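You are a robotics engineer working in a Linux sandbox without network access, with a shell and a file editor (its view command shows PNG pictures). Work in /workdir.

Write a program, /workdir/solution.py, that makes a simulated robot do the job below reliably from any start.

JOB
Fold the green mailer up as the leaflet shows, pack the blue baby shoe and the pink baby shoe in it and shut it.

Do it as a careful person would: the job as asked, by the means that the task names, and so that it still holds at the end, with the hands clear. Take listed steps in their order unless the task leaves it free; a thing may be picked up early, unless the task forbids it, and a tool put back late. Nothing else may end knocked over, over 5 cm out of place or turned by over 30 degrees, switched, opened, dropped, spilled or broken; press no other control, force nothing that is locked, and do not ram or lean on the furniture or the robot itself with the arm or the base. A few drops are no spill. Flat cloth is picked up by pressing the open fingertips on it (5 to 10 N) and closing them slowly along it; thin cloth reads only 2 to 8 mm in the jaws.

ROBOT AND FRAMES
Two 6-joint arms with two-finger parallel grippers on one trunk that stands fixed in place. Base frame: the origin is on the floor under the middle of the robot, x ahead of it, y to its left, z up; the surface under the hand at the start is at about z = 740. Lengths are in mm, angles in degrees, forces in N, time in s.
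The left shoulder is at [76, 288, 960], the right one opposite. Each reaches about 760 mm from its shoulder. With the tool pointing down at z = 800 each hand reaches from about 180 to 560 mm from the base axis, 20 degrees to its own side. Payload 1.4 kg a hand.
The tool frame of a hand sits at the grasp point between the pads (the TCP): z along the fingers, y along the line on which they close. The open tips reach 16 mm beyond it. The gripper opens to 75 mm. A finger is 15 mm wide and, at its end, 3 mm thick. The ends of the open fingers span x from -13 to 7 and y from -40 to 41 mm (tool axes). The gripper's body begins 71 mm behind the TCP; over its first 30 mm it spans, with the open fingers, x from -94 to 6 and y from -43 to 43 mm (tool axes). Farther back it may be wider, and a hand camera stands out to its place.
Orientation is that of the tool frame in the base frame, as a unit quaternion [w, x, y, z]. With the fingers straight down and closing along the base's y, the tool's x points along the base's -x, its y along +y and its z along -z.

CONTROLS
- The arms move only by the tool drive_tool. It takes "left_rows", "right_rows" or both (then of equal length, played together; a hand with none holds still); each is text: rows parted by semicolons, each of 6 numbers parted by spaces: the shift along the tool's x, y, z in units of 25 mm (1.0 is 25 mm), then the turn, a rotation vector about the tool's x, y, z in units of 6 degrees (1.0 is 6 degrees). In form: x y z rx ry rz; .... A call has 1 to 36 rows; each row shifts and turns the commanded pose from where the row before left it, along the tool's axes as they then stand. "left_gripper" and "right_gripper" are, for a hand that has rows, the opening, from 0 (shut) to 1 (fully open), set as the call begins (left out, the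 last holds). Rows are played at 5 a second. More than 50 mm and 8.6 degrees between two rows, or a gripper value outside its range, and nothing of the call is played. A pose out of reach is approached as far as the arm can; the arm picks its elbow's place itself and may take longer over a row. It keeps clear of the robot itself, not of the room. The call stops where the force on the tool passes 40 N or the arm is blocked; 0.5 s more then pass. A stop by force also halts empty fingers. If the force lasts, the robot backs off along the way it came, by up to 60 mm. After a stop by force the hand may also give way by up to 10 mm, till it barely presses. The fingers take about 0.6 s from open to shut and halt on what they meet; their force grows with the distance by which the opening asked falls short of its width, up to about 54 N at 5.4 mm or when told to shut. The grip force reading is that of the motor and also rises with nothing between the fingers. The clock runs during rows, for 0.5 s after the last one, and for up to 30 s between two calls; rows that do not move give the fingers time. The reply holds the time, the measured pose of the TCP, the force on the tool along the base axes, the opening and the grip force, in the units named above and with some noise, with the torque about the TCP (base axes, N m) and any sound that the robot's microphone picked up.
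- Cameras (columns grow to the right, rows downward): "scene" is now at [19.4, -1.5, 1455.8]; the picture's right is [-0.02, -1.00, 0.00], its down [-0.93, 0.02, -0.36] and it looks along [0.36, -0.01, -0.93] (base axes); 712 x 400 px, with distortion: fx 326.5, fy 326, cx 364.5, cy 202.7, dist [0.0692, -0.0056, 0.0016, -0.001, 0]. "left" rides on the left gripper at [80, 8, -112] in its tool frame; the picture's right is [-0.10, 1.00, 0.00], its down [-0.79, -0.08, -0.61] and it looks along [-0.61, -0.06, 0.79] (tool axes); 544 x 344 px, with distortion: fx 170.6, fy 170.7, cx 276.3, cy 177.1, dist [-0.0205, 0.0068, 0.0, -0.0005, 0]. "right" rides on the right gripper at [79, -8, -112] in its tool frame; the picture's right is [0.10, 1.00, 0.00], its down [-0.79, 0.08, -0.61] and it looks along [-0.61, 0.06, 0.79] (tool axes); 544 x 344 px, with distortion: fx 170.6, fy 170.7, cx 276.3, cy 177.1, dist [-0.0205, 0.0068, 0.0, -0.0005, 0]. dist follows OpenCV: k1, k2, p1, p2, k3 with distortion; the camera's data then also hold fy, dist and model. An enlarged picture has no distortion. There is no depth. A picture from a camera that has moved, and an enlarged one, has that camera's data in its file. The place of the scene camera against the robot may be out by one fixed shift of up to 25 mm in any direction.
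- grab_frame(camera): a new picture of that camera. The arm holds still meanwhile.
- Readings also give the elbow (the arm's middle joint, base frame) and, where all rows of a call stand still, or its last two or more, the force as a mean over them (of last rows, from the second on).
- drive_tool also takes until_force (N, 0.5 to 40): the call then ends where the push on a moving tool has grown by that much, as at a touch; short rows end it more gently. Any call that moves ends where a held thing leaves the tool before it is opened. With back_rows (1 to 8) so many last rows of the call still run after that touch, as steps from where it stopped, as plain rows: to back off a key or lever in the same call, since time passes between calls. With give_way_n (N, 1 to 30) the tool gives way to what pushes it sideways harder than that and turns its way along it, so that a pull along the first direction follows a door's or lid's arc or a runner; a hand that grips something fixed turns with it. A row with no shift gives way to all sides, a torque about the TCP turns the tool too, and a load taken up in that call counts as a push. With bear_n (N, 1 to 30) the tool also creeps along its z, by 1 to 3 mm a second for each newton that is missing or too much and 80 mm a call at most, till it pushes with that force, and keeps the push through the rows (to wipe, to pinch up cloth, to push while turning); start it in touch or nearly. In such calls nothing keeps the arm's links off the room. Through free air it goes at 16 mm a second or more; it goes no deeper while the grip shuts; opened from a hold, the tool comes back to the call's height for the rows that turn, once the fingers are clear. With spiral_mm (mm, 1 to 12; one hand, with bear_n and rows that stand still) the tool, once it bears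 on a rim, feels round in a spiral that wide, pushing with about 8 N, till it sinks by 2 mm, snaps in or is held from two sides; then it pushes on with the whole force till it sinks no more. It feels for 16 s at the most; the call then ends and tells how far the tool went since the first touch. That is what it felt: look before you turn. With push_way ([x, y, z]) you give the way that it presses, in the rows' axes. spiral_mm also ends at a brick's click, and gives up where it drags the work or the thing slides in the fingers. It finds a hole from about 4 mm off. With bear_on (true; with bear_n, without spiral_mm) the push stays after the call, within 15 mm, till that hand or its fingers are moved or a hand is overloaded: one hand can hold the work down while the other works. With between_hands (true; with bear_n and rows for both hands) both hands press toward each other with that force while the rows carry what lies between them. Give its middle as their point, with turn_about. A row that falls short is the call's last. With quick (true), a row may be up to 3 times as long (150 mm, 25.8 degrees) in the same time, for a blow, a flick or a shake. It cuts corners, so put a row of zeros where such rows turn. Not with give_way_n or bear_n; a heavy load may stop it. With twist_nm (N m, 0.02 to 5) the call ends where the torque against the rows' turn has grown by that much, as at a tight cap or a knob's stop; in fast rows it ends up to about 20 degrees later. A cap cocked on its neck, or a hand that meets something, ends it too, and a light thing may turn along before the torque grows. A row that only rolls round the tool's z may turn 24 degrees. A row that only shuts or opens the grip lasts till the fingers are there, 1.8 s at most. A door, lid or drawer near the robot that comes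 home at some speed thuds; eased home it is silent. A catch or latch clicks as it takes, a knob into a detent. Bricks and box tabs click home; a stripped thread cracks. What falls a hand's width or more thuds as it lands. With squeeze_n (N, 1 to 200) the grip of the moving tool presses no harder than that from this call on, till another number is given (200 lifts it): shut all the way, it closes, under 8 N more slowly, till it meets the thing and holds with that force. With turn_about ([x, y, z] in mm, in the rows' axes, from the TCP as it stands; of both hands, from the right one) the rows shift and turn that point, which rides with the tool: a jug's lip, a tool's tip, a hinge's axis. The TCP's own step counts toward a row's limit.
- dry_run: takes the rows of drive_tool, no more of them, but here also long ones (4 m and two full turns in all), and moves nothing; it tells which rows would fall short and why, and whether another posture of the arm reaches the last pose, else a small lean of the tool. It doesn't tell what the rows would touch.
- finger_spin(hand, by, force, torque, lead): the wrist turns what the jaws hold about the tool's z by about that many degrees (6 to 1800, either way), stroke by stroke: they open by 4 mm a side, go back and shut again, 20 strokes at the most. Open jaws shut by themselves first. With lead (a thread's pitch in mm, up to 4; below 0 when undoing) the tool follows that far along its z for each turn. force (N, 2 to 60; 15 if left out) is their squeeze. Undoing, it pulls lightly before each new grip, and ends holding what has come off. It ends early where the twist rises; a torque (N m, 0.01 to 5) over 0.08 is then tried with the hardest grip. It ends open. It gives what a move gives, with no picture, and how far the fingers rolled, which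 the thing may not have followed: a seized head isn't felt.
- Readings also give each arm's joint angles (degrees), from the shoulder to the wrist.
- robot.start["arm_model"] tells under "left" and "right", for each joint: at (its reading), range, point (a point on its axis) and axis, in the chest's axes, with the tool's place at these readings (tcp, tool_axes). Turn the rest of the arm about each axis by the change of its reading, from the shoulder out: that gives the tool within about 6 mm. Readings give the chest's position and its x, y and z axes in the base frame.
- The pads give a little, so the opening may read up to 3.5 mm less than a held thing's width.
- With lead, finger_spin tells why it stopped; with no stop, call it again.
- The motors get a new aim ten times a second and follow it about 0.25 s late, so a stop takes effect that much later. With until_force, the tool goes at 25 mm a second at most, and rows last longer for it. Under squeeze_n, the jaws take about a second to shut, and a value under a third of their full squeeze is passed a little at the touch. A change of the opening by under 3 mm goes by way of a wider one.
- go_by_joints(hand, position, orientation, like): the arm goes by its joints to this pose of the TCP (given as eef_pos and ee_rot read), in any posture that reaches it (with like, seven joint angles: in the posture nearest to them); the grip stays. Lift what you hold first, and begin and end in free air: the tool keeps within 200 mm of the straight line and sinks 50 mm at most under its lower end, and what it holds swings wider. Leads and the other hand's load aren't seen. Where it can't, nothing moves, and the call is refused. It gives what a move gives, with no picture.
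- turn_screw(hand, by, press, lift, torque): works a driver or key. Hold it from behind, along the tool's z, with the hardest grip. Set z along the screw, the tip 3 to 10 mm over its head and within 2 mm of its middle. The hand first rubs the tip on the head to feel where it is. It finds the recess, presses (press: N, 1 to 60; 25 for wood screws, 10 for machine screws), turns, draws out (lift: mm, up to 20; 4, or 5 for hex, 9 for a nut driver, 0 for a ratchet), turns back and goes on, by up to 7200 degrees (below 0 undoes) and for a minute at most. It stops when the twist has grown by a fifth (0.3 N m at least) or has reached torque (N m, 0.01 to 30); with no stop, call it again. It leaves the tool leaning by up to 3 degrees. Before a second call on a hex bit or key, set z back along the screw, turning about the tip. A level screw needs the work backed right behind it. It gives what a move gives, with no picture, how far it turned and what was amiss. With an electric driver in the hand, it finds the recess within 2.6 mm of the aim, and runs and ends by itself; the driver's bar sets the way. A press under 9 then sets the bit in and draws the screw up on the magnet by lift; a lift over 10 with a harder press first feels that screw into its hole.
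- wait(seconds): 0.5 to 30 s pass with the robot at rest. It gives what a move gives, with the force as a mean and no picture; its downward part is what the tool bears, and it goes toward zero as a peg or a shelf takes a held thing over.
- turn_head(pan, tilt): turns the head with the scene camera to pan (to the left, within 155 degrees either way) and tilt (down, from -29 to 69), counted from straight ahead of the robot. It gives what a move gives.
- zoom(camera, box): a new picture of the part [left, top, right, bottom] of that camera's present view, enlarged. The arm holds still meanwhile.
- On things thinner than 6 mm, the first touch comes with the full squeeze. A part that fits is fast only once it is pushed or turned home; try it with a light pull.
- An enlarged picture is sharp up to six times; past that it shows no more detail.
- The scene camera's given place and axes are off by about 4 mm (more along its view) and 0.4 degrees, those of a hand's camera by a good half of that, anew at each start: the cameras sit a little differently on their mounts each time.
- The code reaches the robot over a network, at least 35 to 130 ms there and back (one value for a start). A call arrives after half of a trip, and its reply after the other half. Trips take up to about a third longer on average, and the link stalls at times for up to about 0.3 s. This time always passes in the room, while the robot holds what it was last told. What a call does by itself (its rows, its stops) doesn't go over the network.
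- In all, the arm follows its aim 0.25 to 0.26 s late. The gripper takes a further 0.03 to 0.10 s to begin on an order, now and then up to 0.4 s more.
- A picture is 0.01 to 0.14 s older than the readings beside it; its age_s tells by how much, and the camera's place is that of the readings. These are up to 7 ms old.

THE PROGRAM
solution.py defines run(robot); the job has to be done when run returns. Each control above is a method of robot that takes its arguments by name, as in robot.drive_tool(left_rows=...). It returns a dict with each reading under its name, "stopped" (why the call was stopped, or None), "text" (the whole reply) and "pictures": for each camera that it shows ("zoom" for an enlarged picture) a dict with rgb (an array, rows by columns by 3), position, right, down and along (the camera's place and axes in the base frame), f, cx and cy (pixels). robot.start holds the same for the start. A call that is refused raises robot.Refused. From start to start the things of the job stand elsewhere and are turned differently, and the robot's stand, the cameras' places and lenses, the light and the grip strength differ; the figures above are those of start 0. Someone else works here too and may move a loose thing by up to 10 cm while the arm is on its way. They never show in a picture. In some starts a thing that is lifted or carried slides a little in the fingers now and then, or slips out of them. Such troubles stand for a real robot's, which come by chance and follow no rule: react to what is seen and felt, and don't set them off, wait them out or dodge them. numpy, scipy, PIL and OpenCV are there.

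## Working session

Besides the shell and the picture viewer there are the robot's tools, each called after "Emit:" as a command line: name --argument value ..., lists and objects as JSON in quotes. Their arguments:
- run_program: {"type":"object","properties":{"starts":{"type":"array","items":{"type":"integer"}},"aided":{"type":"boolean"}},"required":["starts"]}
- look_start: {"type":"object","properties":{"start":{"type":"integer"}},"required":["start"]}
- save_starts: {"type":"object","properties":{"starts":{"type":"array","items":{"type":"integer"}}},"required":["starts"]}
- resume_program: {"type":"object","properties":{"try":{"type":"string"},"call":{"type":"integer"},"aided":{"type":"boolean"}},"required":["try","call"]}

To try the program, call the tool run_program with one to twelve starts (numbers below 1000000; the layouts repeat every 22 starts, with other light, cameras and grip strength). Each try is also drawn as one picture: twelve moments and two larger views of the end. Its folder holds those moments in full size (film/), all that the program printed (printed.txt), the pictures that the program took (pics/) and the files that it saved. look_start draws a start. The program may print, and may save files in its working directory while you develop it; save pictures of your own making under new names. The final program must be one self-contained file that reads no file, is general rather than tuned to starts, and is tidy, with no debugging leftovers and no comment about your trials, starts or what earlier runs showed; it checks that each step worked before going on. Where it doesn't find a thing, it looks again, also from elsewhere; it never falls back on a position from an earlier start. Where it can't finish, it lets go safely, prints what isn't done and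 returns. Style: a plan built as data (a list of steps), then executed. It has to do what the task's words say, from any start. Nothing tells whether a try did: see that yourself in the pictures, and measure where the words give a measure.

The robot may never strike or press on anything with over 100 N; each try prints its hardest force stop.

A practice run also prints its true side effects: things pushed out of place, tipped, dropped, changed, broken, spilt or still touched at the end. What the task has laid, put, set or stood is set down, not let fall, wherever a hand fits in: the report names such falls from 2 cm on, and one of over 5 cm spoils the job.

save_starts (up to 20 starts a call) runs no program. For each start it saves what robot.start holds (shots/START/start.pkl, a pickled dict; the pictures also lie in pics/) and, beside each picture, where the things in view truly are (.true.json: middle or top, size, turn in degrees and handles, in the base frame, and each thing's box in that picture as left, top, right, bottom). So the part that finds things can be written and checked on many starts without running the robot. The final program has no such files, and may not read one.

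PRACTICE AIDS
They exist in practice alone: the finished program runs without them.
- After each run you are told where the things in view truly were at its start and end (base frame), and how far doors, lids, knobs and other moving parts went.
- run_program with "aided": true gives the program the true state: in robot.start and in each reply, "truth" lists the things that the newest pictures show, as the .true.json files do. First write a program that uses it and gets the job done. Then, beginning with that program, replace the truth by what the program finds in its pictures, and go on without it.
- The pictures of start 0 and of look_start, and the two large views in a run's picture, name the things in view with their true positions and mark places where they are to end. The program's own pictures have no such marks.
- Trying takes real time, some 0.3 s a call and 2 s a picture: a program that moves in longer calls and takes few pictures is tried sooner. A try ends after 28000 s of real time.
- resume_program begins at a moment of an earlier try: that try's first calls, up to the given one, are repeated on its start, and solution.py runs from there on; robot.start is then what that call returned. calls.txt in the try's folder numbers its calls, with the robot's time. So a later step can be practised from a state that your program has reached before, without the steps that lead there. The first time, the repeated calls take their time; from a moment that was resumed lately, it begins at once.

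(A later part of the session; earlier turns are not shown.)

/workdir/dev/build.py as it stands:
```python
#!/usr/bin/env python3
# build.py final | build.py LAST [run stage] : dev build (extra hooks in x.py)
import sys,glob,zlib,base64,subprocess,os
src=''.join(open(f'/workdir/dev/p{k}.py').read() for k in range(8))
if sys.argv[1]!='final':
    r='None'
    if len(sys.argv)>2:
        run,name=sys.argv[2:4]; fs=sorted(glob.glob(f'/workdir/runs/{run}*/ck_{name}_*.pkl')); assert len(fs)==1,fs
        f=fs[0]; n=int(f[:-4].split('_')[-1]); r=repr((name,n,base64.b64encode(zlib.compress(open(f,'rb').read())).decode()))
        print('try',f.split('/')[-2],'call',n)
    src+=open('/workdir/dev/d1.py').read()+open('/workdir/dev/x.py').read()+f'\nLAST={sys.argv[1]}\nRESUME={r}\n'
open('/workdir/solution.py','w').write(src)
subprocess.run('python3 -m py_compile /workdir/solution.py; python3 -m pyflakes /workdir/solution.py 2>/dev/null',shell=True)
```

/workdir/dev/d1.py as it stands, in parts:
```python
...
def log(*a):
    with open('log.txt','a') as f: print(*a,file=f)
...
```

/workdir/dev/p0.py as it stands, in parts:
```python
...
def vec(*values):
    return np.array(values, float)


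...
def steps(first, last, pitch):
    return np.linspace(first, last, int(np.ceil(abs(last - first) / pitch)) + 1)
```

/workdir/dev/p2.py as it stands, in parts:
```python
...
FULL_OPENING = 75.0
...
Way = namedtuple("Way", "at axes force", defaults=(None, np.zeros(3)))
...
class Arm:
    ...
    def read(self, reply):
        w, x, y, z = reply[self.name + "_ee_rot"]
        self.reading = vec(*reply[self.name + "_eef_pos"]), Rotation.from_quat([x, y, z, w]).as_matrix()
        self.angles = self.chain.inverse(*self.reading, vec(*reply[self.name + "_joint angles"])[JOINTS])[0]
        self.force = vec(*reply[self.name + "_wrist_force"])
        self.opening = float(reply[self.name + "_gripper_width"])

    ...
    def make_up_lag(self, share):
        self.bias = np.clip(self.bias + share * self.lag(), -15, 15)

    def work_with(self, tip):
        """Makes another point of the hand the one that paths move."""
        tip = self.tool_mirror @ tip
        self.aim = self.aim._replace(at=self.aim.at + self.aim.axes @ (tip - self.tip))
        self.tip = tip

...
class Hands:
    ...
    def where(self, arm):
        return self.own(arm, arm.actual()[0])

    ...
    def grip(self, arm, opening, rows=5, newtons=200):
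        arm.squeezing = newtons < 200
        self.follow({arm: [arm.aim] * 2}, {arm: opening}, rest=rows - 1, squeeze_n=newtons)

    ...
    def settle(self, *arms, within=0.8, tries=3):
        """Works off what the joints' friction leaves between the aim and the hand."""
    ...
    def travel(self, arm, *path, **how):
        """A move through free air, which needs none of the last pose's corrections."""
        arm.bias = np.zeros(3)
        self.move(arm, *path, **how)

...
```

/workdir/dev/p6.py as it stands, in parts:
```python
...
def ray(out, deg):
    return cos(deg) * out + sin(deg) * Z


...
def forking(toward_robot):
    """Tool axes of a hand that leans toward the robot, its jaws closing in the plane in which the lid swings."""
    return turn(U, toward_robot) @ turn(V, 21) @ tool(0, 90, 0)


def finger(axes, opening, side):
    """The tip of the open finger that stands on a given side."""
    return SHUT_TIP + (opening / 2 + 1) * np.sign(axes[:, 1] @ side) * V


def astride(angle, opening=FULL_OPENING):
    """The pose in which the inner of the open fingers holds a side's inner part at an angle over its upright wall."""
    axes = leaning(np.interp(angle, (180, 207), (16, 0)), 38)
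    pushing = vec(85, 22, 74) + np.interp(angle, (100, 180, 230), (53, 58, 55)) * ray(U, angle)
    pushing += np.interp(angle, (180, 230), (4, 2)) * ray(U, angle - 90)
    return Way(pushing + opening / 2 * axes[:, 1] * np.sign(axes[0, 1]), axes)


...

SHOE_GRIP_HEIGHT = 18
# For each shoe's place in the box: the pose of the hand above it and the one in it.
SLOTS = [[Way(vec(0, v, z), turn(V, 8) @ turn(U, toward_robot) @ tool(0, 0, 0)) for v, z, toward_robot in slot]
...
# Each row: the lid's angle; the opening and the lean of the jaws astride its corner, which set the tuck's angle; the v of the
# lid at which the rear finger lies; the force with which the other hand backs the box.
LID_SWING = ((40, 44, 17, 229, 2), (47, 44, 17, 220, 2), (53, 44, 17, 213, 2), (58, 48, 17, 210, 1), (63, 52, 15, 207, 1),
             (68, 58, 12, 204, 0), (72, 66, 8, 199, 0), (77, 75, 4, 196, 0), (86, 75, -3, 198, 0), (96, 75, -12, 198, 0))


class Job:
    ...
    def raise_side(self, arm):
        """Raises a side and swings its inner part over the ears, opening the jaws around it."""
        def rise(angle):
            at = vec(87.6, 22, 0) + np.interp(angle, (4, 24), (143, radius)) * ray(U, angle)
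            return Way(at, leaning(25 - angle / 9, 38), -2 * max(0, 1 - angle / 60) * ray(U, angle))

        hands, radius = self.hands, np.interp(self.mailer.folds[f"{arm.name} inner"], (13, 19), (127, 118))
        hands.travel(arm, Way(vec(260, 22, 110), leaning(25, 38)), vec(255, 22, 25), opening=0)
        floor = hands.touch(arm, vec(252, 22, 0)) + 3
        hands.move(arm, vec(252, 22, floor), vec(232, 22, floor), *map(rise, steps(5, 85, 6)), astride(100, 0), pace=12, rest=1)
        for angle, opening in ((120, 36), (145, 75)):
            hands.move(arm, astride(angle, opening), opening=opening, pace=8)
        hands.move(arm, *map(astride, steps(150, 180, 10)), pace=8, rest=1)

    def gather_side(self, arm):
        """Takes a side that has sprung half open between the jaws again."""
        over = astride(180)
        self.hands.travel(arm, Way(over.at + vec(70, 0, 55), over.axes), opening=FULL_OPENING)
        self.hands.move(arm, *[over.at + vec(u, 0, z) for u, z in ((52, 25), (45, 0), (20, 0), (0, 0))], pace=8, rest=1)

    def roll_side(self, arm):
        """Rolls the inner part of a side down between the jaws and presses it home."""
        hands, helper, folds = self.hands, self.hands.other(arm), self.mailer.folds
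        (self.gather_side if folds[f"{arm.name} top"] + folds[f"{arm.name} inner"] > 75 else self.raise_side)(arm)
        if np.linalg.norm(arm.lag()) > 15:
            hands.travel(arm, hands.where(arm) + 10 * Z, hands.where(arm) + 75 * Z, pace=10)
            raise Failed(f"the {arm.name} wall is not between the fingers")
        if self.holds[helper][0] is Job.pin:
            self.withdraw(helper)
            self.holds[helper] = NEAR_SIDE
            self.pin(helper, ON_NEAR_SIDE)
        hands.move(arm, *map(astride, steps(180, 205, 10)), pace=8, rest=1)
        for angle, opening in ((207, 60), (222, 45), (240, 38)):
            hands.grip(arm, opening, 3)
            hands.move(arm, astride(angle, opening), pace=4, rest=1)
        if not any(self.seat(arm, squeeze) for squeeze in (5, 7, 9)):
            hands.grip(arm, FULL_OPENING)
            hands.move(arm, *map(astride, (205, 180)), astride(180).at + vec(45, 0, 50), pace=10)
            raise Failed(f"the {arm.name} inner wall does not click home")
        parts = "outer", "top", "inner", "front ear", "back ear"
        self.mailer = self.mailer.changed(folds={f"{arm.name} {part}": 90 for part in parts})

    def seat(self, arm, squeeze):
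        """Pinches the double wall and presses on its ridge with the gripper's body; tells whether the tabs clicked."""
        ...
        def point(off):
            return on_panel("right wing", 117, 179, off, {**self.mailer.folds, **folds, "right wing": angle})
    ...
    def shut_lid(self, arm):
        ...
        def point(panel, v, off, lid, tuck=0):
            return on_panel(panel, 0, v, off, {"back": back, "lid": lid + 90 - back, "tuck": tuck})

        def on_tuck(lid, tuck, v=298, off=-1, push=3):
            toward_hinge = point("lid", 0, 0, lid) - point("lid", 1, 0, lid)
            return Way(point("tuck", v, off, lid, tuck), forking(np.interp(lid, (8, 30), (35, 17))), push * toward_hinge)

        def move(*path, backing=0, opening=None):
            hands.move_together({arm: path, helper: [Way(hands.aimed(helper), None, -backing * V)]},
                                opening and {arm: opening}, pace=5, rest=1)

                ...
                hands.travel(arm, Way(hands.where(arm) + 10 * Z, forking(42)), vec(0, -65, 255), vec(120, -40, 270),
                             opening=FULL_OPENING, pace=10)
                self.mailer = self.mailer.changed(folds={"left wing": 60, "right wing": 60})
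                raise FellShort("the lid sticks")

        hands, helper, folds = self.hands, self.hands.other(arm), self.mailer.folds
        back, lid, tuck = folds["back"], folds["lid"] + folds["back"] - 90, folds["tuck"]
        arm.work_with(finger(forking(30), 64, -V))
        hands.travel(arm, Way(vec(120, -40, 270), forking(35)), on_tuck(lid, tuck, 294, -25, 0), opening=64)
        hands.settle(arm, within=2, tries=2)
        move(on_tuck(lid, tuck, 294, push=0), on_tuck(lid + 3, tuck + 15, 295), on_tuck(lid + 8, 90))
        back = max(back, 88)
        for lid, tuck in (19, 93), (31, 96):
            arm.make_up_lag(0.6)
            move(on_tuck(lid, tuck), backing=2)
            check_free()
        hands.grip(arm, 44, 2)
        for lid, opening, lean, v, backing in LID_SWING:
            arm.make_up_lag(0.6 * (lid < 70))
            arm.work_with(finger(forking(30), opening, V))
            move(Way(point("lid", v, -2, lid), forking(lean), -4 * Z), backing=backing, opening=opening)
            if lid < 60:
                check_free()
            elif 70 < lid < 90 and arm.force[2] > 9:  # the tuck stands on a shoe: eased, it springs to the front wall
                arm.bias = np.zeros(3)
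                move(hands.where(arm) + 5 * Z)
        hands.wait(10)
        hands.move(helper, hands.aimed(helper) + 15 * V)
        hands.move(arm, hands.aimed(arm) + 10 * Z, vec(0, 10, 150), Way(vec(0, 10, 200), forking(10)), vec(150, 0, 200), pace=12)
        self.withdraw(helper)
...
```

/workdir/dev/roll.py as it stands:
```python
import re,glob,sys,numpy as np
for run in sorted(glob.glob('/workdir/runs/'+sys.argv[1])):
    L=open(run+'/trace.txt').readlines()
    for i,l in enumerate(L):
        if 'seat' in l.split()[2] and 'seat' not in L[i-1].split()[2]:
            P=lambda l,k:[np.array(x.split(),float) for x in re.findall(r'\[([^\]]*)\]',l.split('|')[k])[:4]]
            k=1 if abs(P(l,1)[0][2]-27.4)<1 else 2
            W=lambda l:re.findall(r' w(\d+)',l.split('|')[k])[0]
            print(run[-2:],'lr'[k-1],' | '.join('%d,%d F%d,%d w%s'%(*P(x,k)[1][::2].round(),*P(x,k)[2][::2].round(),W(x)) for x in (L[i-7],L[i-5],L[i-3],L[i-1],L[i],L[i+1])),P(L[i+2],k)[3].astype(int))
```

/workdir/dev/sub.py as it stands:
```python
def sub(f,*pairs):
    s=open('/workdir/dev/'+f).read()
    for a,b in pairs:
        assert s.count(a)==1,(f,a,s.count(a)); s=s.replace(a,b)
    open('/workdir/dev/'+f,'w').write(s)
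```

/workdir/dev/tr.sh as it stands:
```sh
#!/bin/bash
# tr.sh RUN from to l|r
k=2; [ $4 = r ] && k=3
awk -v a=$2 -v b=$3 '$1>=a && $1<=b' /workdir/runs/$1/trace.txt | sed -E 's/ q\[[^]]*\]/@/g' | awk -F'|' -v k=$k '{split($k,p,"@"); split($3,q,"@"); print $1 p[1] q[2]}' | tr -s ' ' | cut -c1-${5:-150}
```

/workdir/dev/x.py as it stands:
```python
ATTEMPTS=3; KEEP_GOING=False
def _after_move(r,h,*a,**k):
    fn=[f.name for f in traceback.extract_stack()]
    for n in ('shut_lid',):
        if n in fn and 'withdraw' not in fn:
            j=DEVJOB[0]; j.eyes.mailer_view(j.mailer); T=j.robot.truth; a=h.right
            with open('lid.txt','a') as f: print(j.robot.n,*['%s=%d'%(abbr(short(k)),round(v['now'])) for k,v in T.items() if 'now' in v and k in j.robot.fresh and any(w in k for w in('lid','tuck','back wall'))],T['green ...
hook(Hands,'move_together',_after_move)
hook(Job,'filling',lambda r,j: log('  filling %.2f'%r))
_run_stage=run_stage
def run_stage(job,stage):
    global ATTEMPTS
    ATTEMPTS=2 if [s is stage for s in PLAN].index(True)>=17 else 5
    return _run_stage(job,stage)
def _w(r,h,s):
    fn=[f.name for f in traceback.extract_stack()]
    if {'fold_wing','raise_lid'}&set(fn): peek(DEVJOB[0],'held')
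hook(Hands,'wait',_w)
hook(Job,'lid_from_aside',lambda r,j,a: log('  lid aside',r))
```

```bash
cd /workdir/dev; ./tr.sh 093_start52 592 628 r 170; sed -n 55,95p p2.py; grep -n JOINT_STIFF p2.py | head -1; sed -n 90,130p d1.py
```

```text
592 1145.2 take_hold>back_up r [242.2 -38.9 125. ] e[-0.6 -2.1 -0.5] F[0.5 0.9 -0.2] w0 
594 1150.7 shut_lid r [-0. 66.7 238.4] e[-2. 3.7 4.4] F[2.8 -2.4 -2.3] w64 
596 1151.7 shut_lid>settle r [-0. 66.7 238.4] e[3.3 -4.9 -7.8] F[-3.7 4.8 1.7] w64 
597 1152.7 shut_lid>settle r [-0. 66.7 238.4] e[-3.7 2.3 6.1] F[4.2 -3. -1.7] w64 
598 1156.5 shut_lid r [0. 18.9 192.7] e[1.8 -0.1 -1.6] F[-3.9 2.2 4.3] w64 
600 1158.7 shut_lid r [0. -10.4 176.2] e[1.2 8.3 5.3] F[4.2 -2.2 1. ] w64 
602 1160.8 shut_lid r [-0. -28.9 156.3] e[3. 2.7 0.2] F[4. -3. 2.3] w64 
604 1162.1 shut_lid>grip r [-0. -28.9 156.3] e[1.6 0.9 0.2] F[4.9 -3.1 1.6] w44 
605 1164.2 shut_lid r [0. 8. 146.1] e[1.8 -11.9 -9.5] F[-2.1 0.9 3.3] w44 
607 1165.7 shut_lid r [-0. 6.2 132.3] e[0.3 -8.5 -1.5] F[-0.3 -2.3 4.6] w44 
609 1167.2 shut_lid r [-0. 5.9 121.5] e[0.4 -6.5 -0.5] F[0.5 -3.7 4.7] w44 
611 1169.0 shut_lid r [-0. 4.5 114.5] e[-1.2 -0.4 -1.3] F[3.4 -4.3 3.4] w48 
613 1170.2 shut_lid r [0. 3.9 107.6] e[-1.3 1.7 1.6] F[3. -6. 3.4] w52 
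615 1171.7 shut_lid r [-0. 3.9 100.9] e[-1.8 5.6 3.3] F[3.1 -2. 2.9] w61 
617 1173.4 shut_lid r [-0. 6.9 94.9] e[-3.5 9.3 4.9] F[-1.5 0.2 5. ] w66 
619 1174.7 shut_lid r [-0. 8.2 89. ] e[-4. 14.8 8.5] F[3.3 -2.4 5.8] w75 
621 1175.9 shut_lid r [0. 4.5 79.9] e[-4.6 16.2 7.2] F[3.7 -3.6 3.3] w75 
623 1177.4 shut_lid r [0. 4.4 69.1] e[-4.4 13.4 5.3] F[2.8 -4.3 1.8] w75 
625 1188.0 shut_lid r [0. 4.4 69.1] e[-4.5 13.3 5.2] F[1.2 -2.3 2.8] w75 
626 1188.8 shut_lid r [0. 4.4 69.1] e[-4.5 13.3 5.2] F[1.3 -1.5 2.2] w75 
628 1194.7 shut_lid r [150. 0. 200.] e[-2.3 11.4 5.7] F[-2.2 2.7 0.6] w75 
            change = np.degrees(np.linalg.solve(jac.T @ jac + 25 * np.eye(6), jac.T @ miss))
            q = q + change * min(1, 20 / np.abs(change).max())
            q[2] = max(q[2], -10)
        if np.abs(miss).max() > 1:
            return q, -99.0
        return q, min((q - self.limits[:, 0]).min(), (self.limits[:, 1] - q).min())


class Arm:
    """One arm. Its paths are given in its own view of the mailer frame, where u counts toward its own side."""
    load = None
    squeezing = False

    def __init__(self, start, name):
        self.name, self.side = name, 1 if name == "right" else -1
        self.mirror = np.diag([self.side, 1, 1.0])
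        self.tool_mirror = np.diag([1, self.side, 1.0])
        self.chain = self.true_chain = Chain(start["arm_model"][name], vec(*start["chest position"]))
        self.errors = np.zeros(19)  # those of the chain, then the shift and turn of the camera on its mount
        self.tip = SHUT_TIP
        self.read(start)
        self.start_over()

    def read(self, reply):
        w, x, y, z = reply[self.name + "_ee_rot"]
        self.reading = vec(*reply[self.name + "_eef_pos"]), Rotation.from_quat([x, y, z, w]).as_matrix()
        self.angles = self.chain.inverse(*self.reading, vec(*reply[self.name + "_joint angles"])[JOINTS])[0]
        self.force = vec(*reply[self.name + "_wrist_force"])
        self.opening = float(reply[self.name + "_gripper_width"])

    def start_over(self):
        """Takes the measured pose for the commanded one."""
        self.told, self.told_angles, self.bias = self.reading, self.angles, np.zeros(3)
        self.aim = Way(*self.actual())

    def actual(self):
        tcp, axes = self.true_chain.forward(self.angles)[:2]
        return tcp + axes @ self.tip, axes

    def allow_for(self, errors):
        self.errors, self.true_chain = errors, self.chain.amended(errors)
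5:JOINT_STIFFNESS = vec(200, 200, 200, 28, 13, 8)  # N m per radian
    job.clear_hands()
_take=Hands.take
def take(s,reply):
    _take(s,reply)
    fn=[f.name for f in traceback.extract_stack() if f.name in Job.__dict__ or f.name in('touch','press','settle','grip')]
    with open('trace.txt','a') as f:
        print(s.robot.n,'%.1f'%s.robot.t,'>'.join(fn[-2:]),*[f'| {a.name[0]} {s.aimed(a)} e{s.where(a)-s.aimed(a)} F{s.felt(a)} w{a.opening:.0f} q{a.angles.round().astype(int)}'.replace('[ ','[').replace('[ ','[') for a in s.both],reply.get('stopped') or '',' '.join(l for l in reply['text'].splitlines() if 'heard' in l),file=f)
Hands.take=take
_measure=measure
def measure(pic,m,doubts):
    t0=time.process_time(); r=_measure(pic,m,doubts)
    if doubts and DEVJOB:
        tap=DEVJOB[0].robot; true={short(k):v['now'] for k,v in tap.truth.items() if 'now' in v and k in tap.fresh}
        sh=dict(rgb=pic.rgb.astype(np.uint8),position=pic.eye,right=pic.axes[:,0],down=pic.axes[:,1],along=pic.axes[:,2],f=pic.focal[0],cx=pic.centre[0],cy=pic.centre[1])
        with open(f'look_{tap.n}.pkl','wb') as f: pickle.dump((sh,pic.wood,(m.x,m.y,m.yaw,m.folds),doubts,true,r.folds,time.process_time()-t0),f)
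    return r
DEVJOB=[]; KEEP_GOING=False
```

```bash
cd /workdir/dev; python3 - <<'EOF'
from sub import sub
sub('p6.py',('''        def on_tuck(lid, tuck, v=298, off=-1, push=3):
            toward_hinge = point("lid", 0, 0, lid) - point("lid", 1, 0, lid)
            return Way(point("tuck", v, off, lid, tuck), forking(np.interp(lid, (8, 30), (35, 17))), push * toward_hinge)
''','''        def on_tuck(lid, tuck, v=298, off=-1, push=2.5):
            return Way(point("tuck", v, off, lid, tuck), forking(np.interp(lid, (8, 30), (35, 17))), push * ray(V, lid - 105))
'''),
('''        for lid, opening, lean, v, backing in LID_SWING:
            arm.make_up_lag(0.6 * (lid < 70))
            arm.work_with(finger(forking(30), opening, V))
            move(Way(point("lid", v, -2, lid), forking(lean), -4 * Z), backing=backing, opening=opening)
''','''        for lid, opening, lean, v, *force in LID_SWING:
            arm.make_up_lag(0.4 * (arm.force[2] < 7))
            arm.work_with(finger(forking(30), opening, V))
            move(Way(point("lid", v, -2, lid), forking(lean), vec(0, *force)), backing=force[0], opening=opening)
'''),
('''lies; the force with which the other hand backs the box.
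LID_SWING = ((40, 44, 17, 229, 2), (47, 44, 17, 220, 2), (53, 44, 17, 213, 2), (58, 48, 17, 210, 1), (63, 52, 15, 207, 1),
             (68, 58, 12, 204, 0), (72, 66, 8, 199, 0), (77, 75, 4, 196, 0), (86, 75, -3, 198, 0), (96, 75, -12, 198, 0))
''','''lies; the force that it takes, along v and z.
LID_SWING = ((38, 44, 17, 232, 1.5, -2.3), (44, 44, 17, 224, 1.8, -2.1), (49, 44, 17, 218, 2, -2), (54, 44, 17, 213, 2, -1.8),
             (59, 48, 17, 210, 1.6, -1.8), (63, 52, 15, 207, 1.2, -2), (68, 58, 12, 204, 0.8, -2), (72, 66, 8, 199, 0, -2.5),
             (77, 75, 4, 196, 0, -3), (86, 75, -3, 198, 0, -4), (96, 75, -12, 198, 0, -4))
'''),
('''            arm.make_up_lag(0.6)
            move(on_tuck(lid, tuck), backing=2)''','''            arm.make_up_lag(0.4)
            move(on_tuck(lid, tuck), backing=2)'''),
('''on_tuck(lid, tuck, 294, -25, 0), opening=64)
        hands.settle(arm, within=2, tries=2)
''','''on_tuck(lid, tuck, 294, -25, 0), opening=64)
        arm.make_up_lag(0.5)
'''))
EOF
./roll.py '092*' 2>/dev/null || python3 roll.py '092*'; python3 roll.py '089*'; grep -n "left wall\|left wing\|right wall" ../runs/092_start75/log.txt | cut -c1-260
```

```text
50 r -7,3 F1,1 w75 | -4,3 F2,2 w60 | 2,3 F0,4 w45 | -3,3 F-1,2 w40 | 7,1 F3,4 w8 | 7,1 F4,3 w9 [ 40  31 120  -3 115  35]
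50 l -6,4 F1,1 w75 | -3,3 F2,0 w60 | 3,2 F2,3 w45 | -2,3 F-1,3 w38 | 8,1 F7,6 w8 | 8,1 F4,2 w9 [ 35  29 125  -8 109  29]
51 r -7,5 F2,2 w75 | -4,4 F2,2 w60 | 1,4 F1,2 w45 | -4,5 F-2,3 w38 | 7,3 F3,5 w8 | 7,3 F3,3 w9 [ 40  32 119  -2 114  36]
51 l -6,3 F2,2 w75 | -2,2 F2,1 w60 | 2,2 F0,3 w45 | -3,2 F0,2 w38 | 7,0 F2,3 w9 | 7,0 F4,1 w9 [ 34  28 127  -8 111  32]
54 r -7,6 F2,2 w75 | -3,5 F2,1 w60 | 1,5 F0,3 w45 | -3,5 F-2,4 w38 | 7,3 F5,4 w8 | 7,3 F4,5 w10 [ 39  32 119  -2 114  34]
54 l -6,4 F1,1 w75 | -4,4 F2,1 w60 | 0,3 F0,4 w45 | -4,4 F0,3 w38 | 6,3 F4,5 w8 | 6,2 F4,3 w9 [ 36  30 124  -6 113  28]
55 r -5,4 F2,2 w75 | -3,3 F2,1 w60 | 1,4 F0,2 w45 | -2,4 F-2,2 w38 | 8,2 F5,5 w8 | 7,2 F2,3 w9 [ 40  31 120  -3 116  34]
55 l -5,2 F-1,1 w66 | -1,2 F0,4 w65 | 1,0 F-3,0 w53 | 0,1 F0,0 w38 | 7,1 F3,2 w8 | 7,1 F2,0 w10 [ 34  30 124  -7 111  28]
59 r -8,5 F2,2 w75 | -4,4 F2,1 w60 | 1,3 F2,2 w45 | -3,3 F-1,3 w38 | 7,2 F4,4 w8 | 7,2 F4,2 w10 [ 40  30 122  -5 114  35]
59 l -6,3 F1,2 w75 | -3,2 F0,2 w60 | 2,2 F0,3 w45 | -3,3 F-1,3 w38 | 7,1 F4,4 w8 | 7,1 F5,4 w10 [ 35  31 123  -4 112  28]
61 r -7,3 F3,2 w75 | -4,2 F2,2 w60 | 2,2 F0,4 w45 | -3,2 F-1,2 w38 | 8,0 F4,4 w8 | 8,0 F3,2 w9 [ 40  32 119  -2 115  34]
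61 l -7,4 F1,2 w75 | -3,4 F3,1 w60 | 2,4 F2,3 w45 | -2,4 F-1,3 w38 | 8,3 F3,5 w8 | 8,2 F5,5 w9 [ 36  28 126  -9 113  31]
62 r -5,3 F1,2 w75 | -2,3 F2,2 w60 | 1,3 F0,3 w45 | -2,4 F-1,3 w38 | 7,2 F5,6 w8 | 7,2 F3,5 w9 [ 40  33 118   0 114  34]
62 l -6,4 F2,2 w75 | -2,2 F2,1 w60 | 2,2 F0,4 w45 | -3,3 F-1,2 w38 | 7,2 F4,4 w8 | 7,1 F3,2 w9 [ 36  27 128 -11 113  29]
63 r -8,4 F2,2 w75 | -4,3 F3,1 w60 | 0,3 F2,4 w45 | -4,5 F-1,5 w38 | 7,3 F4,2 w8 | 6,3 F4,3 w10 [ 40  33 118  -3 117  30]
63 l -6,4 F2,3 w75 | -2,4 F2,2 w60 | 3,4 F1,3 w45 | -2,4 F-1,4 w37 | 8,2 F5,4 w8 | 8,2 F2,3 w9 [ 36  30 122  -6 114  24]
65 r -8,5 F2,1 w75 | -4,3 F2,1 w60 | 1,4 F0,4 w45 | -3,3 F0,2 w38 | 8,1 F6,4 w8 | 8,1 F1,3 w10 [ 42  35 114   2 115  33]
65 l -5,3 F1,2 w75 | -3,3 F2,2 w60 | 1,2 F-1,3 w45 | -2,3 F-1,2 w38 | 6,1 F5,5 w8 | 6,1 F2,3 w9 [ 31  27 129 -11 110  28]
75 r -7,6 F3,3 w75 | -4,5 F3,1 w60 | 1,6 F0,4 w45 | -2,5 F-1,3 w38 | 7,4 F4,6 w8 | 7,4 F3,4 w10 [ 50  36 109   4 121  45]
75 l -4,1 F1,2 w75 | 0,1 F2,6 w66 | -2,4 F0,17 w62 | -7,3 F-6,7 w52 | 8,0 F2,2 w17 | 12,0 F6,1 w9 [ 24  21 139 -20 104  21]
75 l -1,1 F1,0 w74 | 4,2 F2,4 w70 | 19,4 F6,12 w70 | 24,6 F5,19 w70 | 24,6 F5,18 w70 | 26,5 F6,10 w70 [ 16  28 124 -13 102   9]
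75 l -2,0 F0,1 w75 | 2,0 F1,3 w73 | 7,8 F3,23 w73 | -2,13 F1,28 w73 | -2,13 F1,27 w72 | -4,10 F0,9 w72 [ 16  28 123 -15  95  12]
78 r -7,3 F2,1 w75 | -4,2 F3,1 w60 | 0,2 F0,2 w45 | -4,2 F-1,2 w39 | 7,0 F6,4 w8 | 7,0 F4,2 w10 [ 40  34 116   1 115  32]
78 l -7,4 F1,2 w75 | -3,3 F2,0 w60 | 0,3 F0,3 w45 | -4,4 F-2,3 w38 | 6,2 F4,2 w8 | 6,2 F4,4 w10 [ 34  27 128 -11 109  29]
82 r -7,5 F3,2 w75 | 1,3 F5,2 w67 | 2,12 F0,17 w66 | -3,19 F-2,28 w66 | -3,19 F-2,28 w66 | -4,21 F2,29 w67 [ 49  41 100  17 122  43]
82 l -5,2 F0,3 w75 | -3,2 F1,2 w60 | 0,1 F1,3 w45 | -3,1 F-2,3 w38 | 6,0 F3,3 w8 | 6,0 F4,1 w9 [ 23  25 135 -13 104  18]
44 r -7,5 F3,1 w75 | -3,4 F2,1 w60 | 1,3 F0,3 w45 | -3,4 F-1,3 w38 | 8,2 F5,4 w9 | 8,2 F2,3 w10 [ 42  30 121  -3 117  34]
44 l -4,4 F2,2 w75 | -1,4 F2,2 w60 | 2,4 F0,3 w45 | -2,5 F-1,4 w38 | 6,3 F1,5 w8 | 6,3 F3,3 w9 [ 36  26 129 -11 111  30]
45 r -5,3 F2,2 w75 | -2,2 F3,1 w60 | 2,2 F0,4 w45 | -2,3 F0,2 w38 | 8,1 F4,5 w8 | 8,1 F5,6 w10 [ 40  30 122  -4 114  34]
45 l -8,3 F2,2 w75 | -4,2 F3,2 w60 | -1,1 F0,3 w45 | -5,2 F-1,4 w38 | 4,1 F1,4 w8 | 4,1 F2,3 w9 [ 36  31 123  -6 113  26]
46 r -7,4 F2,2 w75 | -3,4 F2,2 w60 | 2,3 F1,4 w45 | -2,5 F0,5 w38 | 9,3 F5,6 w9 | 8,3 F4,6 w10 [ 41  28 124  -8 117  38]
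46 l -9,3 F0,2 w75 | -4,1 F2,2 w60 | 0,2 F2,2 w45 | -4,4 F-1,2 w38 | 5,2 F4,4 w8 | 5,2 F4,2 w9 [ 34  33 120  -3 110  28]
47 r -7,4 F2,2 w75 | -4,4 F2,2 w60 | 0,3 F1,3 w45 | -3,3 F-1,3 w39 | 7,1 F2,5 w8 | 6,1 F5,2 w9 [ 39  31 120  -4 113  32]
47 l -5,4 F2,2 w75 | -2,3 F2,2 w60 | 0,4 F0,3 w45 | -4,5 F-2,3 w38 | 5,3 F2,6 w8 | 4,3 F2,3 w9 [ 34  30 124  -5 111  29]
48 r -8,6 F2,2 w75 | -4,4 F3,1 w60 | 1,5 F0,4 w45 | -2,5 F-1,2 w38 | 8,3 F4,6 w8 | 8,3 F3,2 w9 [ 48  37 107   5 117  43]
48 l -6,3 F1,2 w75 | -2,2 F2,2 w60 | 1,2 F0,3 w45 | -3,2 F-2,2 w38 | 6,2 F4,3 w9 | 6,2 F3,3 w10 [ 27  23 135 -15 109  16]
49 r -7,5 F2,2 w75 | -3,4 F2,2 w60 | 3,4 F0,3 w45 | -2,4 F0,3 w38 | 9,2 F8,4 w8 | 9,1 F5,2 w9 [ 49  37 107   7 120  43]
49 l -3,1 F0,3 w65 | 1,1 F2,2 w65 | 5,-1 F-1,0 w52 | 2,1 F-1,2 w38 | 8,0 F4,2 w8 | 8,0 F4,1 w9 [ 24  25 135 -17 103  17]
52 r -8,3 F3,3 w75 | -4,2 F3,2 w60 | 0,3 F1,3 w45 | -3,3 F0,2 w38 | 8,2 F5,5 w9 | 8,1 F1,6 w10 [ 47  37 109   5 117  42]
52 l -6,4 F2,1 w75 | -3,3 F2,1 w60 | 0,2 F0,3 w45 | -4,4 F-1,3 w38 | 5,2 F2,3 w8 | 5,2 F4,3 w9 [ 29  23 137 -14 111  22]
53 r 1,2 F3,2 w75 | 11,1 F6,2 w60 | 20,3 F4,6 w46 | 18,2 F2,4 w38 | 33,1 F10,3 w2 | 33,1 F9,3 w3 [ 51  36 108  11 125  45]
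57 r -5,4 F3,1 w75 | -2,3 F2,1 w60 | 2,3 F0,2 w45 | -2,4 F-1,4 w38 | 8,2 F4,3 w8 | 8,1 F2,2 w9 [ 41  35 114   1 113  36]
57 l -6,5 F0,2 w75 | -3,4 F1,2 w60 | 1,4 F0,3 w46 | -3,4 F-1,4 w38 | 4,4 F3,4 w8 | 4,4 F3,6 w9 [ 33  25 131 -14 110  29]
58 r -8,5 F1,2 w75 | -4,4 F2,2 w60 | 0,4 F1,4 w46 | -3,4 F-2,2 w38 | 7,3 F3,7 w9 | 8,3 F3,5 w9 [ 40  27 127  -8 113  35]
58 l -7,4 F1,1 w75 | -4,4 F2,2 w60 | 2,3 F0,3 w45 | -3,4 F-1,3 w39 | 5,2 F2,3 w8 | 6,2 F0,4 w9 [ 37  31 122  -1 112  27]
64 r -8,4 F2,1 w75 | -4,2 F3,2 w60 | 2,4 F0,4 w45 | -2,4 F-1,2 w38 | 8,2 F6,5 w8 | 8,2 F6,3 w10 [ 48  41 102  12 118  39]
64 l -3,2 F0,1 w63 | -1,2 F1,2 w61 | 1,0 F0,3 w45 | -1,2 F-1,3 w39 | 4,1 F1,5 w8 | 4,1 F2,3 w9 [ 25  22 140 -19 107  19]
22:lift the edge of the left wing fla [211 314s] 383,91,-90 d(-4,12,0) Lwin=13/14
35:fold the right wall over the ears  [431 810s] 389,95,-91 d(-4,12,0) RFear=90/90 RBear=90/88 Rout=96/90 Rtop=90/79 Rinn=85/19
36:lay the left wing back [448 847s] 390,97,-91 d(-4,12,-0) fro=90/87 Rinn=85/102 Lwin=-0/19
37:  FAILED fold the left wall over the ears until it clicks :: a move was cut short (stopped in row 2 (left hand): the force on the tool passed its limit at 42 N (the readings are from after the stop); the command ['roll_side:1434', '<genexpr>:1434', 'seat:14
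41:  FAILED fold the left wall over the ears until it clicks :: a move was cut short (stopped in row 5 (left hand): the force on the tool passed its limit at 41 N (the readings are from after the stop); the command ['roll_side:1433', 'move:402', 'g:1889', 'mov
45:  FAILED fold the left wall over the ears until it clicks :: the left wall is not between the fingers [] [536 1013s] 455,125,-93 d(-4,11,-0) Rinn=85/106 Lout=38/42 Ltop=43/4 Linn=43/80
49:  FAILED fold the left wall over the ears until it clicks :: the left inner wall does not click home [] [576 1085s] 460,126,-95 d(-4,12,-0) Rtop=90/73 Lout=47/51
53:  FAILED fold the left wall over the ears until it clicks :: the left inner wall does not click home [] [615 1155s] 461,127,-95 d(-4,12,0) Rinn=85/109
```

```bash
cd /workdir/dev; cat > roll2.py <<'EOF'
import re,glob,sys,numpy as np
for run in sorted(sum([glob.glob('/workdir/runs/'+a) for a in sys.argv[1:]],[])):
    L=open(run+'/trace.txt').readlines(); lg=open(run+'/log.txt').read()
    for i,l in enumerate(L[:-1]):
        if l.split()[2].endswith('raise_side') and 'raise_side' not in L[i+1].split()[2]:
            P=lambda l,k:[np.array(x.split(),float) for x in re.findall(r'\[([^\]]*)\]',l.split('|')[k])[:4]]
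            k=1 if abs(P(l,1)[0][0]-63)<2 else 2
            W=lambda l:re.findall(r' w(\d+)',l.split('|')[k])[0]
            nx=[x for x in L[i+1:i+30] if x.split()[2].split('>')[0]=='roll_side' and x.split()[2].split('>')[-1] in('roll_side','grip')][:3]
            inn=re.findall('LR'[k-1]+r'inn=(-?\d+/-?\d+)',lg[:lg.index('fold the right wall') if 'fold the right wall' in lg else None])[-1]
            print(run[-2:],'lr'[k-1],inn,' | '.join('%d,%d w%s%s'%(*P(x,k)[1][::2].round(),W(x),'*'*('left the' in x)) for x in L[i-3:i+1]+nx),int(P(l,k)[3][0]))
EOF
python3 roll2.py '092*' '089*'
```

```text
44 r 15/15 1,2 w0 | 3,2 w36 | 2,2 w75 | 2,2 w75 | -7,5 w75 | -5,5 w60 | -3,4 w60 38
44 l 14/16 2,4 w0 | 4,2 w36 | 3,2 w75 | 4,3 w75 | -4,4 w75 | -3,4 w60 | -1,4 w60 31
45 r 16/15 2,0 w0 | 3,-1 w36 | 1,2 w75 | 3,0 w75 | -5,3 w75 | -3,2 w60 | -2,2 w60 36
45 l 12/14 1,-2 w0 | 2,-1 w36 | 1,1 w75 | 1,1 w75 | -8,3 w75 | -6,3 w60 | -4,2 w60 31
46 r 17/18 1,2 w0 | 2,0 w36 | 1,2 w75 | 1,1 w75 | -7,4 w75 | -6,4 w60 | -3,4 w60 38
46 l 21/22 0,0 w0 | 1,-2 w36 | -3,3 w75 | -1,1 w75 | -9,3 w75 | -6,2 w60 | -4,1 w60 30
47 r 13/14 1,1 w0 | 2,2 w36 | 0,3 w75 | 2,2 w75 | -7,4 w75 | -6,4 w60 | -4,4 w60 35
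47 l 13/13 1,3 w0 | 3,2 w36 | 0,3 w75 | 2,1 w75 | -5,4 w75 | -5,4 w60 | -2,3 w60 30
48 r 11/13 0,3 w0 | 3,2 w36 | 1,4 w75 | 1,2 w75 | -8,6 w75 | -6,6 w60 | -4,4 w60 45
48 l 16/15 1,0 w0 | 1,0 w36 | 1,1 w75 | 1,1 w75 | -6,3 w75 | -4,3 w60 | -2,2 w60 22
49 r 16/18 2,1 w0 | 4,2 w36 | 2,2 w75 | 2,3 w75 | -7,5 w75 | -6,4 w60 | -3,4 w60 46
49 l 15/14 3,-2 w0 | 4,-2 w36 | 3,1 w75 | 3,2 w75 | -3,2 w75 | -3,1 w65 | 0,1 w65 19
52 r 11/13 0,1 w0 | 2,0 w36 | 0,2 w75 | 1,0 w75 | -8,3 w75 | -6,3 w60 | -4,2 w60 45
52 l 13/13 0,1 w0 | 1,-1 w36 | -2,1 w75 | 1,0 w75 | -6,4 w75 | -6,4 w60 | -3,3 w60 23
53 r 20/21 1,2 w0 | 1,3 w36 | 6,1 w75 | 43,-6 w75 | 1,2 w75 | 6,1 w60 | 11,1 w60 48
57 r 14/14 2,2 w0 | 3,1 w36 | 2,3 w75 | 2,2 w75 | -5,4 w75 | -4,4 w60 | -2,3 w60 37
57 l 14/14 2,2 w0 | 4,1 w36 | 3,1 w75 | 2,2 w75 | -6,5 w75 | -5,4 w60 | -3,4 w60 28
58 r 13/13 2,2 w0 | 4,0 w36 | 3,1 w75 | 1,2 w75 | -8,5 w75 | -7,4 w60 | -4,4 w60 37
58 l 12/13 1,2 w0 | 3,2 w36 | 1,2 w75 | 0,2 w75 | -7,4 w75 | -5,4 w60 | -4,4 w60 32
64 r 16/15 1,0 w0 | 2,1 w36 | 0,4 w75 | 2,1 w75 | -8,4 w75 | -6,4 w60 | -4,2 w60 45
64 l 14/15 2,-1 w0 | 2,0 w36 | 2,-1 w75 | 2,0 w75 | -4,2 w75 | -3,2 w63* | -3,2 w61 19
50 r 14/15 0,2 w0 | 1,1 w36 | 0,2 w75 | 0,2 w75 | -7,3 w75 | -6,3 w60 | -4,3 w60 36
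50 l 14/14 2,1 w0 | 3,2 w36 | 1,1 w75 | 1,2 w75 | -6,4 w75 | -5,3 w60 | -3,3 w60 31
51 r 19/21 1,2 w0 | 3,2 w36 | 2,2 w75 | 2,3 w75 | -7,5 w75 | -5,5 w60 | -4,4 w60 36
51 l 20/20 0,1 w0 | 2,0 w36 | 1,2 w75 | 0,2 w75 | -6,3 w75 | -4,3 w60 | -2,2 w60 30
54 r 14/14 2,2 w0 | 2,2 w36 | 1,3 w75 | 2,3 w75 | -7,6 w75 | -5,5 w60 | -3,5 w60 35
54 l 16/18 2,2 w0 | 4,1 w36 | 1,2 w75 | 1,2 w75 | -6,4 w75 | -5,4 w60 | -4,4 w60 32
55 r 14/14 3,0 w0 | 5,0 w36 | 3,2 w75 | 3,2 w75 | -5,4 w75 | -3,4 w60 | -3,3 w60 37
55 l 14/14 1,0 w0 | 2,-2 w36 | 0,1 w75 | 1,1 w75 | -7,3 w75 | -5,2 w66 | -1,2 w66 30
59 r 13/14 1,1 w0 | 3,-1 w36 | 1,2 w75 | 1,2 w75 | -8,5 w75 | -6,4 w60 | -4,4 w60 36
59 l 13/14 1,0 w0 | 3,-1 w36 | 2,1 w75 | 1,1 w75 | -6,3 w75 | -4,3 w60 | -3,2 w60 31
61 r 15/14 2,0 w0 | 4,-1 w36 | 2,2 w75 | 1,0 w75 | -7,3 w75 | -5,2 w60 | -4,2 w60 36
61 l 14/14 1,3 w0 | 2,0 w36 | 1,2 w75 | 0,2 w75 | -7,4 w75 | -4,4 w60 | -3,4 w60 32
62 r 14/14 3,0 w0 | 3,1 w36 | 2,2 w75 | 3,0 w75 | -5,3 w75 | -4,3 w60 | -2,3 w60 36
62 l 16/16 2,1 w0 | 4,0 w36 | 2,1 w75 | 2,2 w75 | -6,4 w75 | -4,4 w60 | -2,2 w60 31
63 r 13/14 0,1 w0 | 3,0 w36 | 1,2 w75 | 1,2 w75 | -8,4 w75 | -7,4 w60 | -4,3 w60 37
63 l 17/18 2,2 w0 | 2,1 w36 | 2,2 w75 | 1,1 w75 | -6,4 w75 | -4,4 w60 | -2,4 w60 32
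65 r 14/14 1,1 w0 | 2,1 w36 | 1,3 w75 | 1,1 w75 | -8,5 w75 | -4,3 w60 | -4,3 w60 39
65 l 12/14 2,1 w0 | 3,0 w36 | 2,0 w75 | 2,0 w75 | -5,3 w75 | -4,3 w60 | -3,3 w60 26
75 r 18/19 0,3 w0 | 3,3 w36 | 1,4 w75 | 2,2 w75 | -7,6 w75 | -6,6 w60 | -4,5 w60 47
75 l 14/15 3,1 w0 | 4,0 w36 | 1,0 w75 | 2,0 w75 | -4,1 w75 | -3,1 w66 | 0,1 w66 20
78 r 13/13 0,1 w0 | 1,0 w36 | 0,2 w75 | 1,1 w75 | -7,3 w75 | -6,3 w60 | -4,2 w60 37
78 l 16/18 1,2 w0 | 3,1 w36 | 1,2 w75 | 1,2 w75 | -7,4 w75 | -5,4 w60 | -3,3 w60 29
82 r 15/15 0,4 w0 | 2,2 w36 | 0,4 w75 | 0,3 w75 | -7,5 w75 | -3,3 w67 | 1,3 w67 46
82 l 14/15 1,1 w0 | 2,0 w36 | 0,0 w75 | 1,0 w75 | -5,2 w75 | -4,2 w60 | -3,2 w60 17
```

```bash
cd /workdir/dev; python3 - <<'EOF'
from sub import sub
s=open('p6.py').read()
a=s.index("    def gather_side(self, arm):"); b=s.index("    def roll_side(self, arm):")
s=s[:a]+'''    def gather_side(self, arm):
        """Takes a side that has sprung half open between the jaws again."""
        def over(wall, opening=ROLL_OPENING):
            pose = astride(np.interp(wall, (45, 90), (170, 190)), opening)
            return Way(pose.at + 73 * (ray(U, wall) - Z), pose.axes)

        hands, wall = self.hands, self.mailer.folds[f"{arm.name} outer"]
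        start = over(wall, FULL_OPENING)
        hands.travel(arm, Way(start.at + vec(20, 0, 70), start.axes), opening=FULL_OPENING)
        hands.move(arm, start, pace=8)
        hands.grip(arm, ROLL_OPENING, 3)
        hands.move(arm, *map(over, steps(wall, 90, 15)), pace=8, rest=1)

'''+s[b:]
open('p6.py','w').write(s)
sub('p6.py',('''        hands.move(arm, *map(astride, steps(150, 180, 10)), pace=8, rest=1)
''','''        hands.move(arm, *map(astride, steps(150, 180, 10)), pace=8, rest=1)
        hands.grip(arm, ROLL_OPENING, 3)
'''),
('''        hands.move(arm, *map(astride, steps(180, 205, 10)), pace=8, rest=1)
        for angle, opening in ((207, 60), (222, 45), (240, 38)):
            hands.grip(arm, opening, 3)
            hands.move(arm, astride(angle, opening), pace=4, rest=1)
        if not any(self.seat(arm, squeeze) for squeeze in (5, 7, 9)):
''','''        hands.move(arm, *[astride(angle, ROLL_OPENING) for angle in (190, 199, 207)], pace=6, rest=1)
        for angle, opening in (222, 45), (240, 38):
            hands.grip(arm, opening, 3)
            if arm.force[2] < 12:
                hands.move(arm, astride(angle, opening), pace=4, rest=1)
        if arm.opening > 45 or not any(self.seat(arm, squeeze) for squeeze in (5, 7, 9)):
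'''),
('''            hands.travel(arm, hands.where(arm) + 10 * Z, hands.where(arm) + 75 * Z, pace=10)
''','''            hands.travel(arm, hands.where(arm) + 10 * Z, hands.where(arm) + 75 * Z, opening=FULL_OPENING, pace=10)
'''),
('''SHOE_GRIP_HEIGHT = 18
''','''ROLL_OPENING = 62  # less than a side's inner part is long, so that its edge cannot get between the jaws
SHOE_GRIP_HEIGHT = 18
'''))
EOF
./build.py None 089_start52 17
```

```text
try 089_start52 call 514
```

Emit:
resume_program --try "089_start52" --call 514 --aided true

```text
start 52: the program ran to its end; ended at 1209 s after 126 calls; force stops 0; side effects: none; picture: runs/094_start52/film.png
truly, at the start (base frame, mm): green mailer middle [413.0, 106.0, 741.0], turned -52.0 degrees; blue baby shoe middle [447.0, 395.0, 768.0], turned 67.0 degrees; green mailer inside top [416.0, 108.0, 743.0], turned -52.0 degrees; pink baby shoe middle [417.0, -343.0, 768.0], turned -26.0 degrees; green mailer left outer wall middle [335.0, 203.0, 741.0], turned to 0.0 degrees (shut 90.0, open 0.0); green mailer left wall top middle [310.0, 235.0, 741.0], turned to 0.0 degrees (shut 90.0, open 0.0); green mailer left inner wall middle [286.0, 265.0, 741.0], turned to 0.0 degrees (shut 90.0, open 0.0); green mailer right front ear middle [406.0, -45.0, 741.0], turned to -0.0 degrees (shut 90.0, open 0.0); green mailer left back ear middle [420.0, 256.0, 741.0], turned to 0.0 degrees (shut 90.0, open 0.0); green mailer left front ear middle [264.0, 133.0, 741.0], turned to -0.0 degrees (shut 90.0, open 0.0); green mailer front wall middle [334.0, 43.0, 741.0], turned to 0.0 degrees (shut 90.0, open 0.0); green mailer back wall middle [492.0, 168.0, 741.0], turned to -0.0 degrees (shut 90.0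, open 0.0); green mailer right outer wall middle [491.0, 8.0, 741.0], turned to 0.0 degrees (shut 90.0, open 0.0); green mailer left lid wing middle [504.0, 312.0, 741.0], turned to 0.0 degrees (shut 90.0, open 0.0); green mailer right wall top middle [515.0, -24.0, 741.0], turned to 0.0 degrees (shut 90.0, open 0.0); green mailer right inner wall middle [540.0, -54.0, 741.0], turned to 0.0 degrees (shut 90.0, open 0.0)
truly, at the end (base frame, mm): green mailer middle [395.0, 86.0, 741.0], turned -88.0 degrees; blue baby shoe middle [422.0, 88.0, 771.0], turned -86.0 degrees; pink baby shoe middle [369.0, 84.0, 771.0], turned 90.0 degrees; yellow duster middle [305.0, -550.0, 757.0]; green mailer left wall top middle [392.0, 171.0, 815.0], turned to 77.6 degrees (shut 90.0, open 0.0); green mailer left front ear middle [354.0, 170.0, 778.0], turned to 89.6 degrees (shut 90.0, open 0.0); green mailer left outer wall middle [392.0, 174.0, 778.0], turned to 89.7 degrees (shut 90.0, open 0.0); green mailer left inner wall middle [392.0, 167.0, 780.0], turned to 101.7 degrees (shut 90.0, open 0.0); green mailer left lid wing middle [397.0, 163.0, 785.0], turned to 90.4 degrees (shut 90.0, open 0.0); leaflet middle [639.0, -348.0, 873.0], turned -83.0 degrees; green mailer lid middle [399.0, 86.0, 812.0], turned to 94.6 degrees (shut 90.0, open 0.0); green mailer front wall middle [328.0, 83.0, 778.0], turned to 86.4 degrees (shut 90.0, open 0.0); green mailer tuck flap middle [335.0, 84.0, 777.0], turned to 84.6 degrees (shut 90.0, open 0.0); green mailer back wall middle [460.0, 88.0, 778.0], turned to 87.5 degrees (shut 90.0, open 0.0)
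truly, parts that move: green mailer left outer wall turns from 90 (shut) to 0 (open) degrees: 0 at the start, 0 to 90 on the way, 89.7 at the end; green mailer left wall top turns from 90 (shut) to 0 (open) degrees: 0 at the start, 0 to 79.2 on the way, 77.6 at the end; green mailer left inner wall turns from 90 (shut) to 0 (open) degrees: 0 at the start, 0 to 101.7 on the way, 101.7 at the end; green mailer right front ear turns from 90 (shut) to 0 (open) degrees: -0 at the start, -0 to 89.9 on the way, 89.6 at the end; green mailer left back ear turns from 90 (shut) to 0 (open) degrees: 0 at the start, 0 to 0 on the way, 0 at the end; green mailer left front ear turns from 90 (shut) to 0 (open) degrees: -0 at the start, -0 to 89.6 on the way, 89.6 at the end; green mailer front wall turns from 90 (shut) to 0 (open) degrees: 0 at the start, 0 to 86.6 on the way, 86.4 at the end; green mailer back wall turns from 90 (shut) to 0 (open) degrees: -0 at the start, -0 to 87.5 on the way, 87.5 at the end
```

```bash
cd /workdir/dev; tail -3 ../runs/094_start52/log.txt | cut -c1-200; ./ll.py 094_start52; f=$(ls ../runs/094_start52/pics/*.png | tail -2); echo $f; python3 - $f <<'EOF'
import sys,cv2,numpy as np
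ims=[cv2.imread(f) for f in sys.argv[1:]]
cv2.imwrite('/workdir/pics/m.png',np.hstack([cv2.resize(i,(int(i.shape[1]*420/i.shape[0]),420)) for i in ims]))
EOF
```

```text
square the wings [585 1135s] 386,90,-87 d(-7,6,-0) lid=5/0
  lid aside 89
shut the lid with its tuck inside [634 1201s] 387,92,-88 d(-8,6,-0) bac=88/88 lid=89/95 tuc=88/85 Rinn=85/104
== 094_start52
594 b84 L0 T47 w90/91 dx0 tip(41,245) aim(64,238) e(-0,4) Fz-1 d48 off16
596 b84 L13 T95 w90/91 dx0 tip(-8,182) aim(18,191) e(-0,-7) Fz4 d40 off-2
598 b87 L19 T89 w90/91 dx-1 tip(-30,175) aim(-10,176) e(5,1) Fz1 d41 off-4
600 b87 L32 T91 w90/91 dx-1 tip(-49,148) aim(-29,156) e(2,0) Fz2 d42 off-4
603 b87 L44 T97 w90/91 dx0 tip(-57,117) aim(9,150) e(-3,-3) Fz4 d2 off-27
605 b87 L48 T98 w90/91 dx2 tip(-59,108) aim(6,138) e(-2,0) Fz4 d4 off-31
607 b87 L53 T102 w90/91 dx2 tip(-58,94) aim(6,129) e(-3,-0) Fz5 d8 off-35
609 b87 L57 T106 w90/91 dx2 tip(-55,84) aim(5,120) e(-2,1) Fz4 d12 off-39
611 b87 L62 T108 w90/91 dx2 tip(-53,73) aim(4,113) e(-0,-0) Fz3 d14 off-44
613 b88 L65 T106 w90/91 dx2 tip(-56,65) aim(4,108) e(1,-1) Fz3 d14 off-50
615 b88 L68 T98 w90/91 dx3 tip(-64,60) aim(4,101) e(3,1) Fz1 d7 off-54
617 b88 L67 T98 w90/91 dx3 tip(-65,62) aim(7,95) e(6,5) Fz4 d9 off-61
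619 b88 L74 T97 w90/91 dx3 tip(-63,47) aim(8,89) e(4,2) Fz3 d9 off-63
621 b88 L86 T92 w90/91 dx2 tip(-61,21) aim(4,80) e(3,-1) Fz2 d3 off-62
623 b88 L95 T85 w90/91 dx2 tip(-59,1) aim(4,69) e(2,0) Fz4 d-4 off-61
626 b88 L95 T85 w90/91 dx2 tip(-59,1) aim(4,69) e(2,-0) Fz6 d-4 off-61
628 b88 L95 T85 w90/91 dx2 tip(-59,1) aim(-0,200) e(-3,-2) Fz0 d-132 off-47
../runs/094_start52/pics/694_zoom.png ../runs/094_start52/pics/695_zoom.png
```

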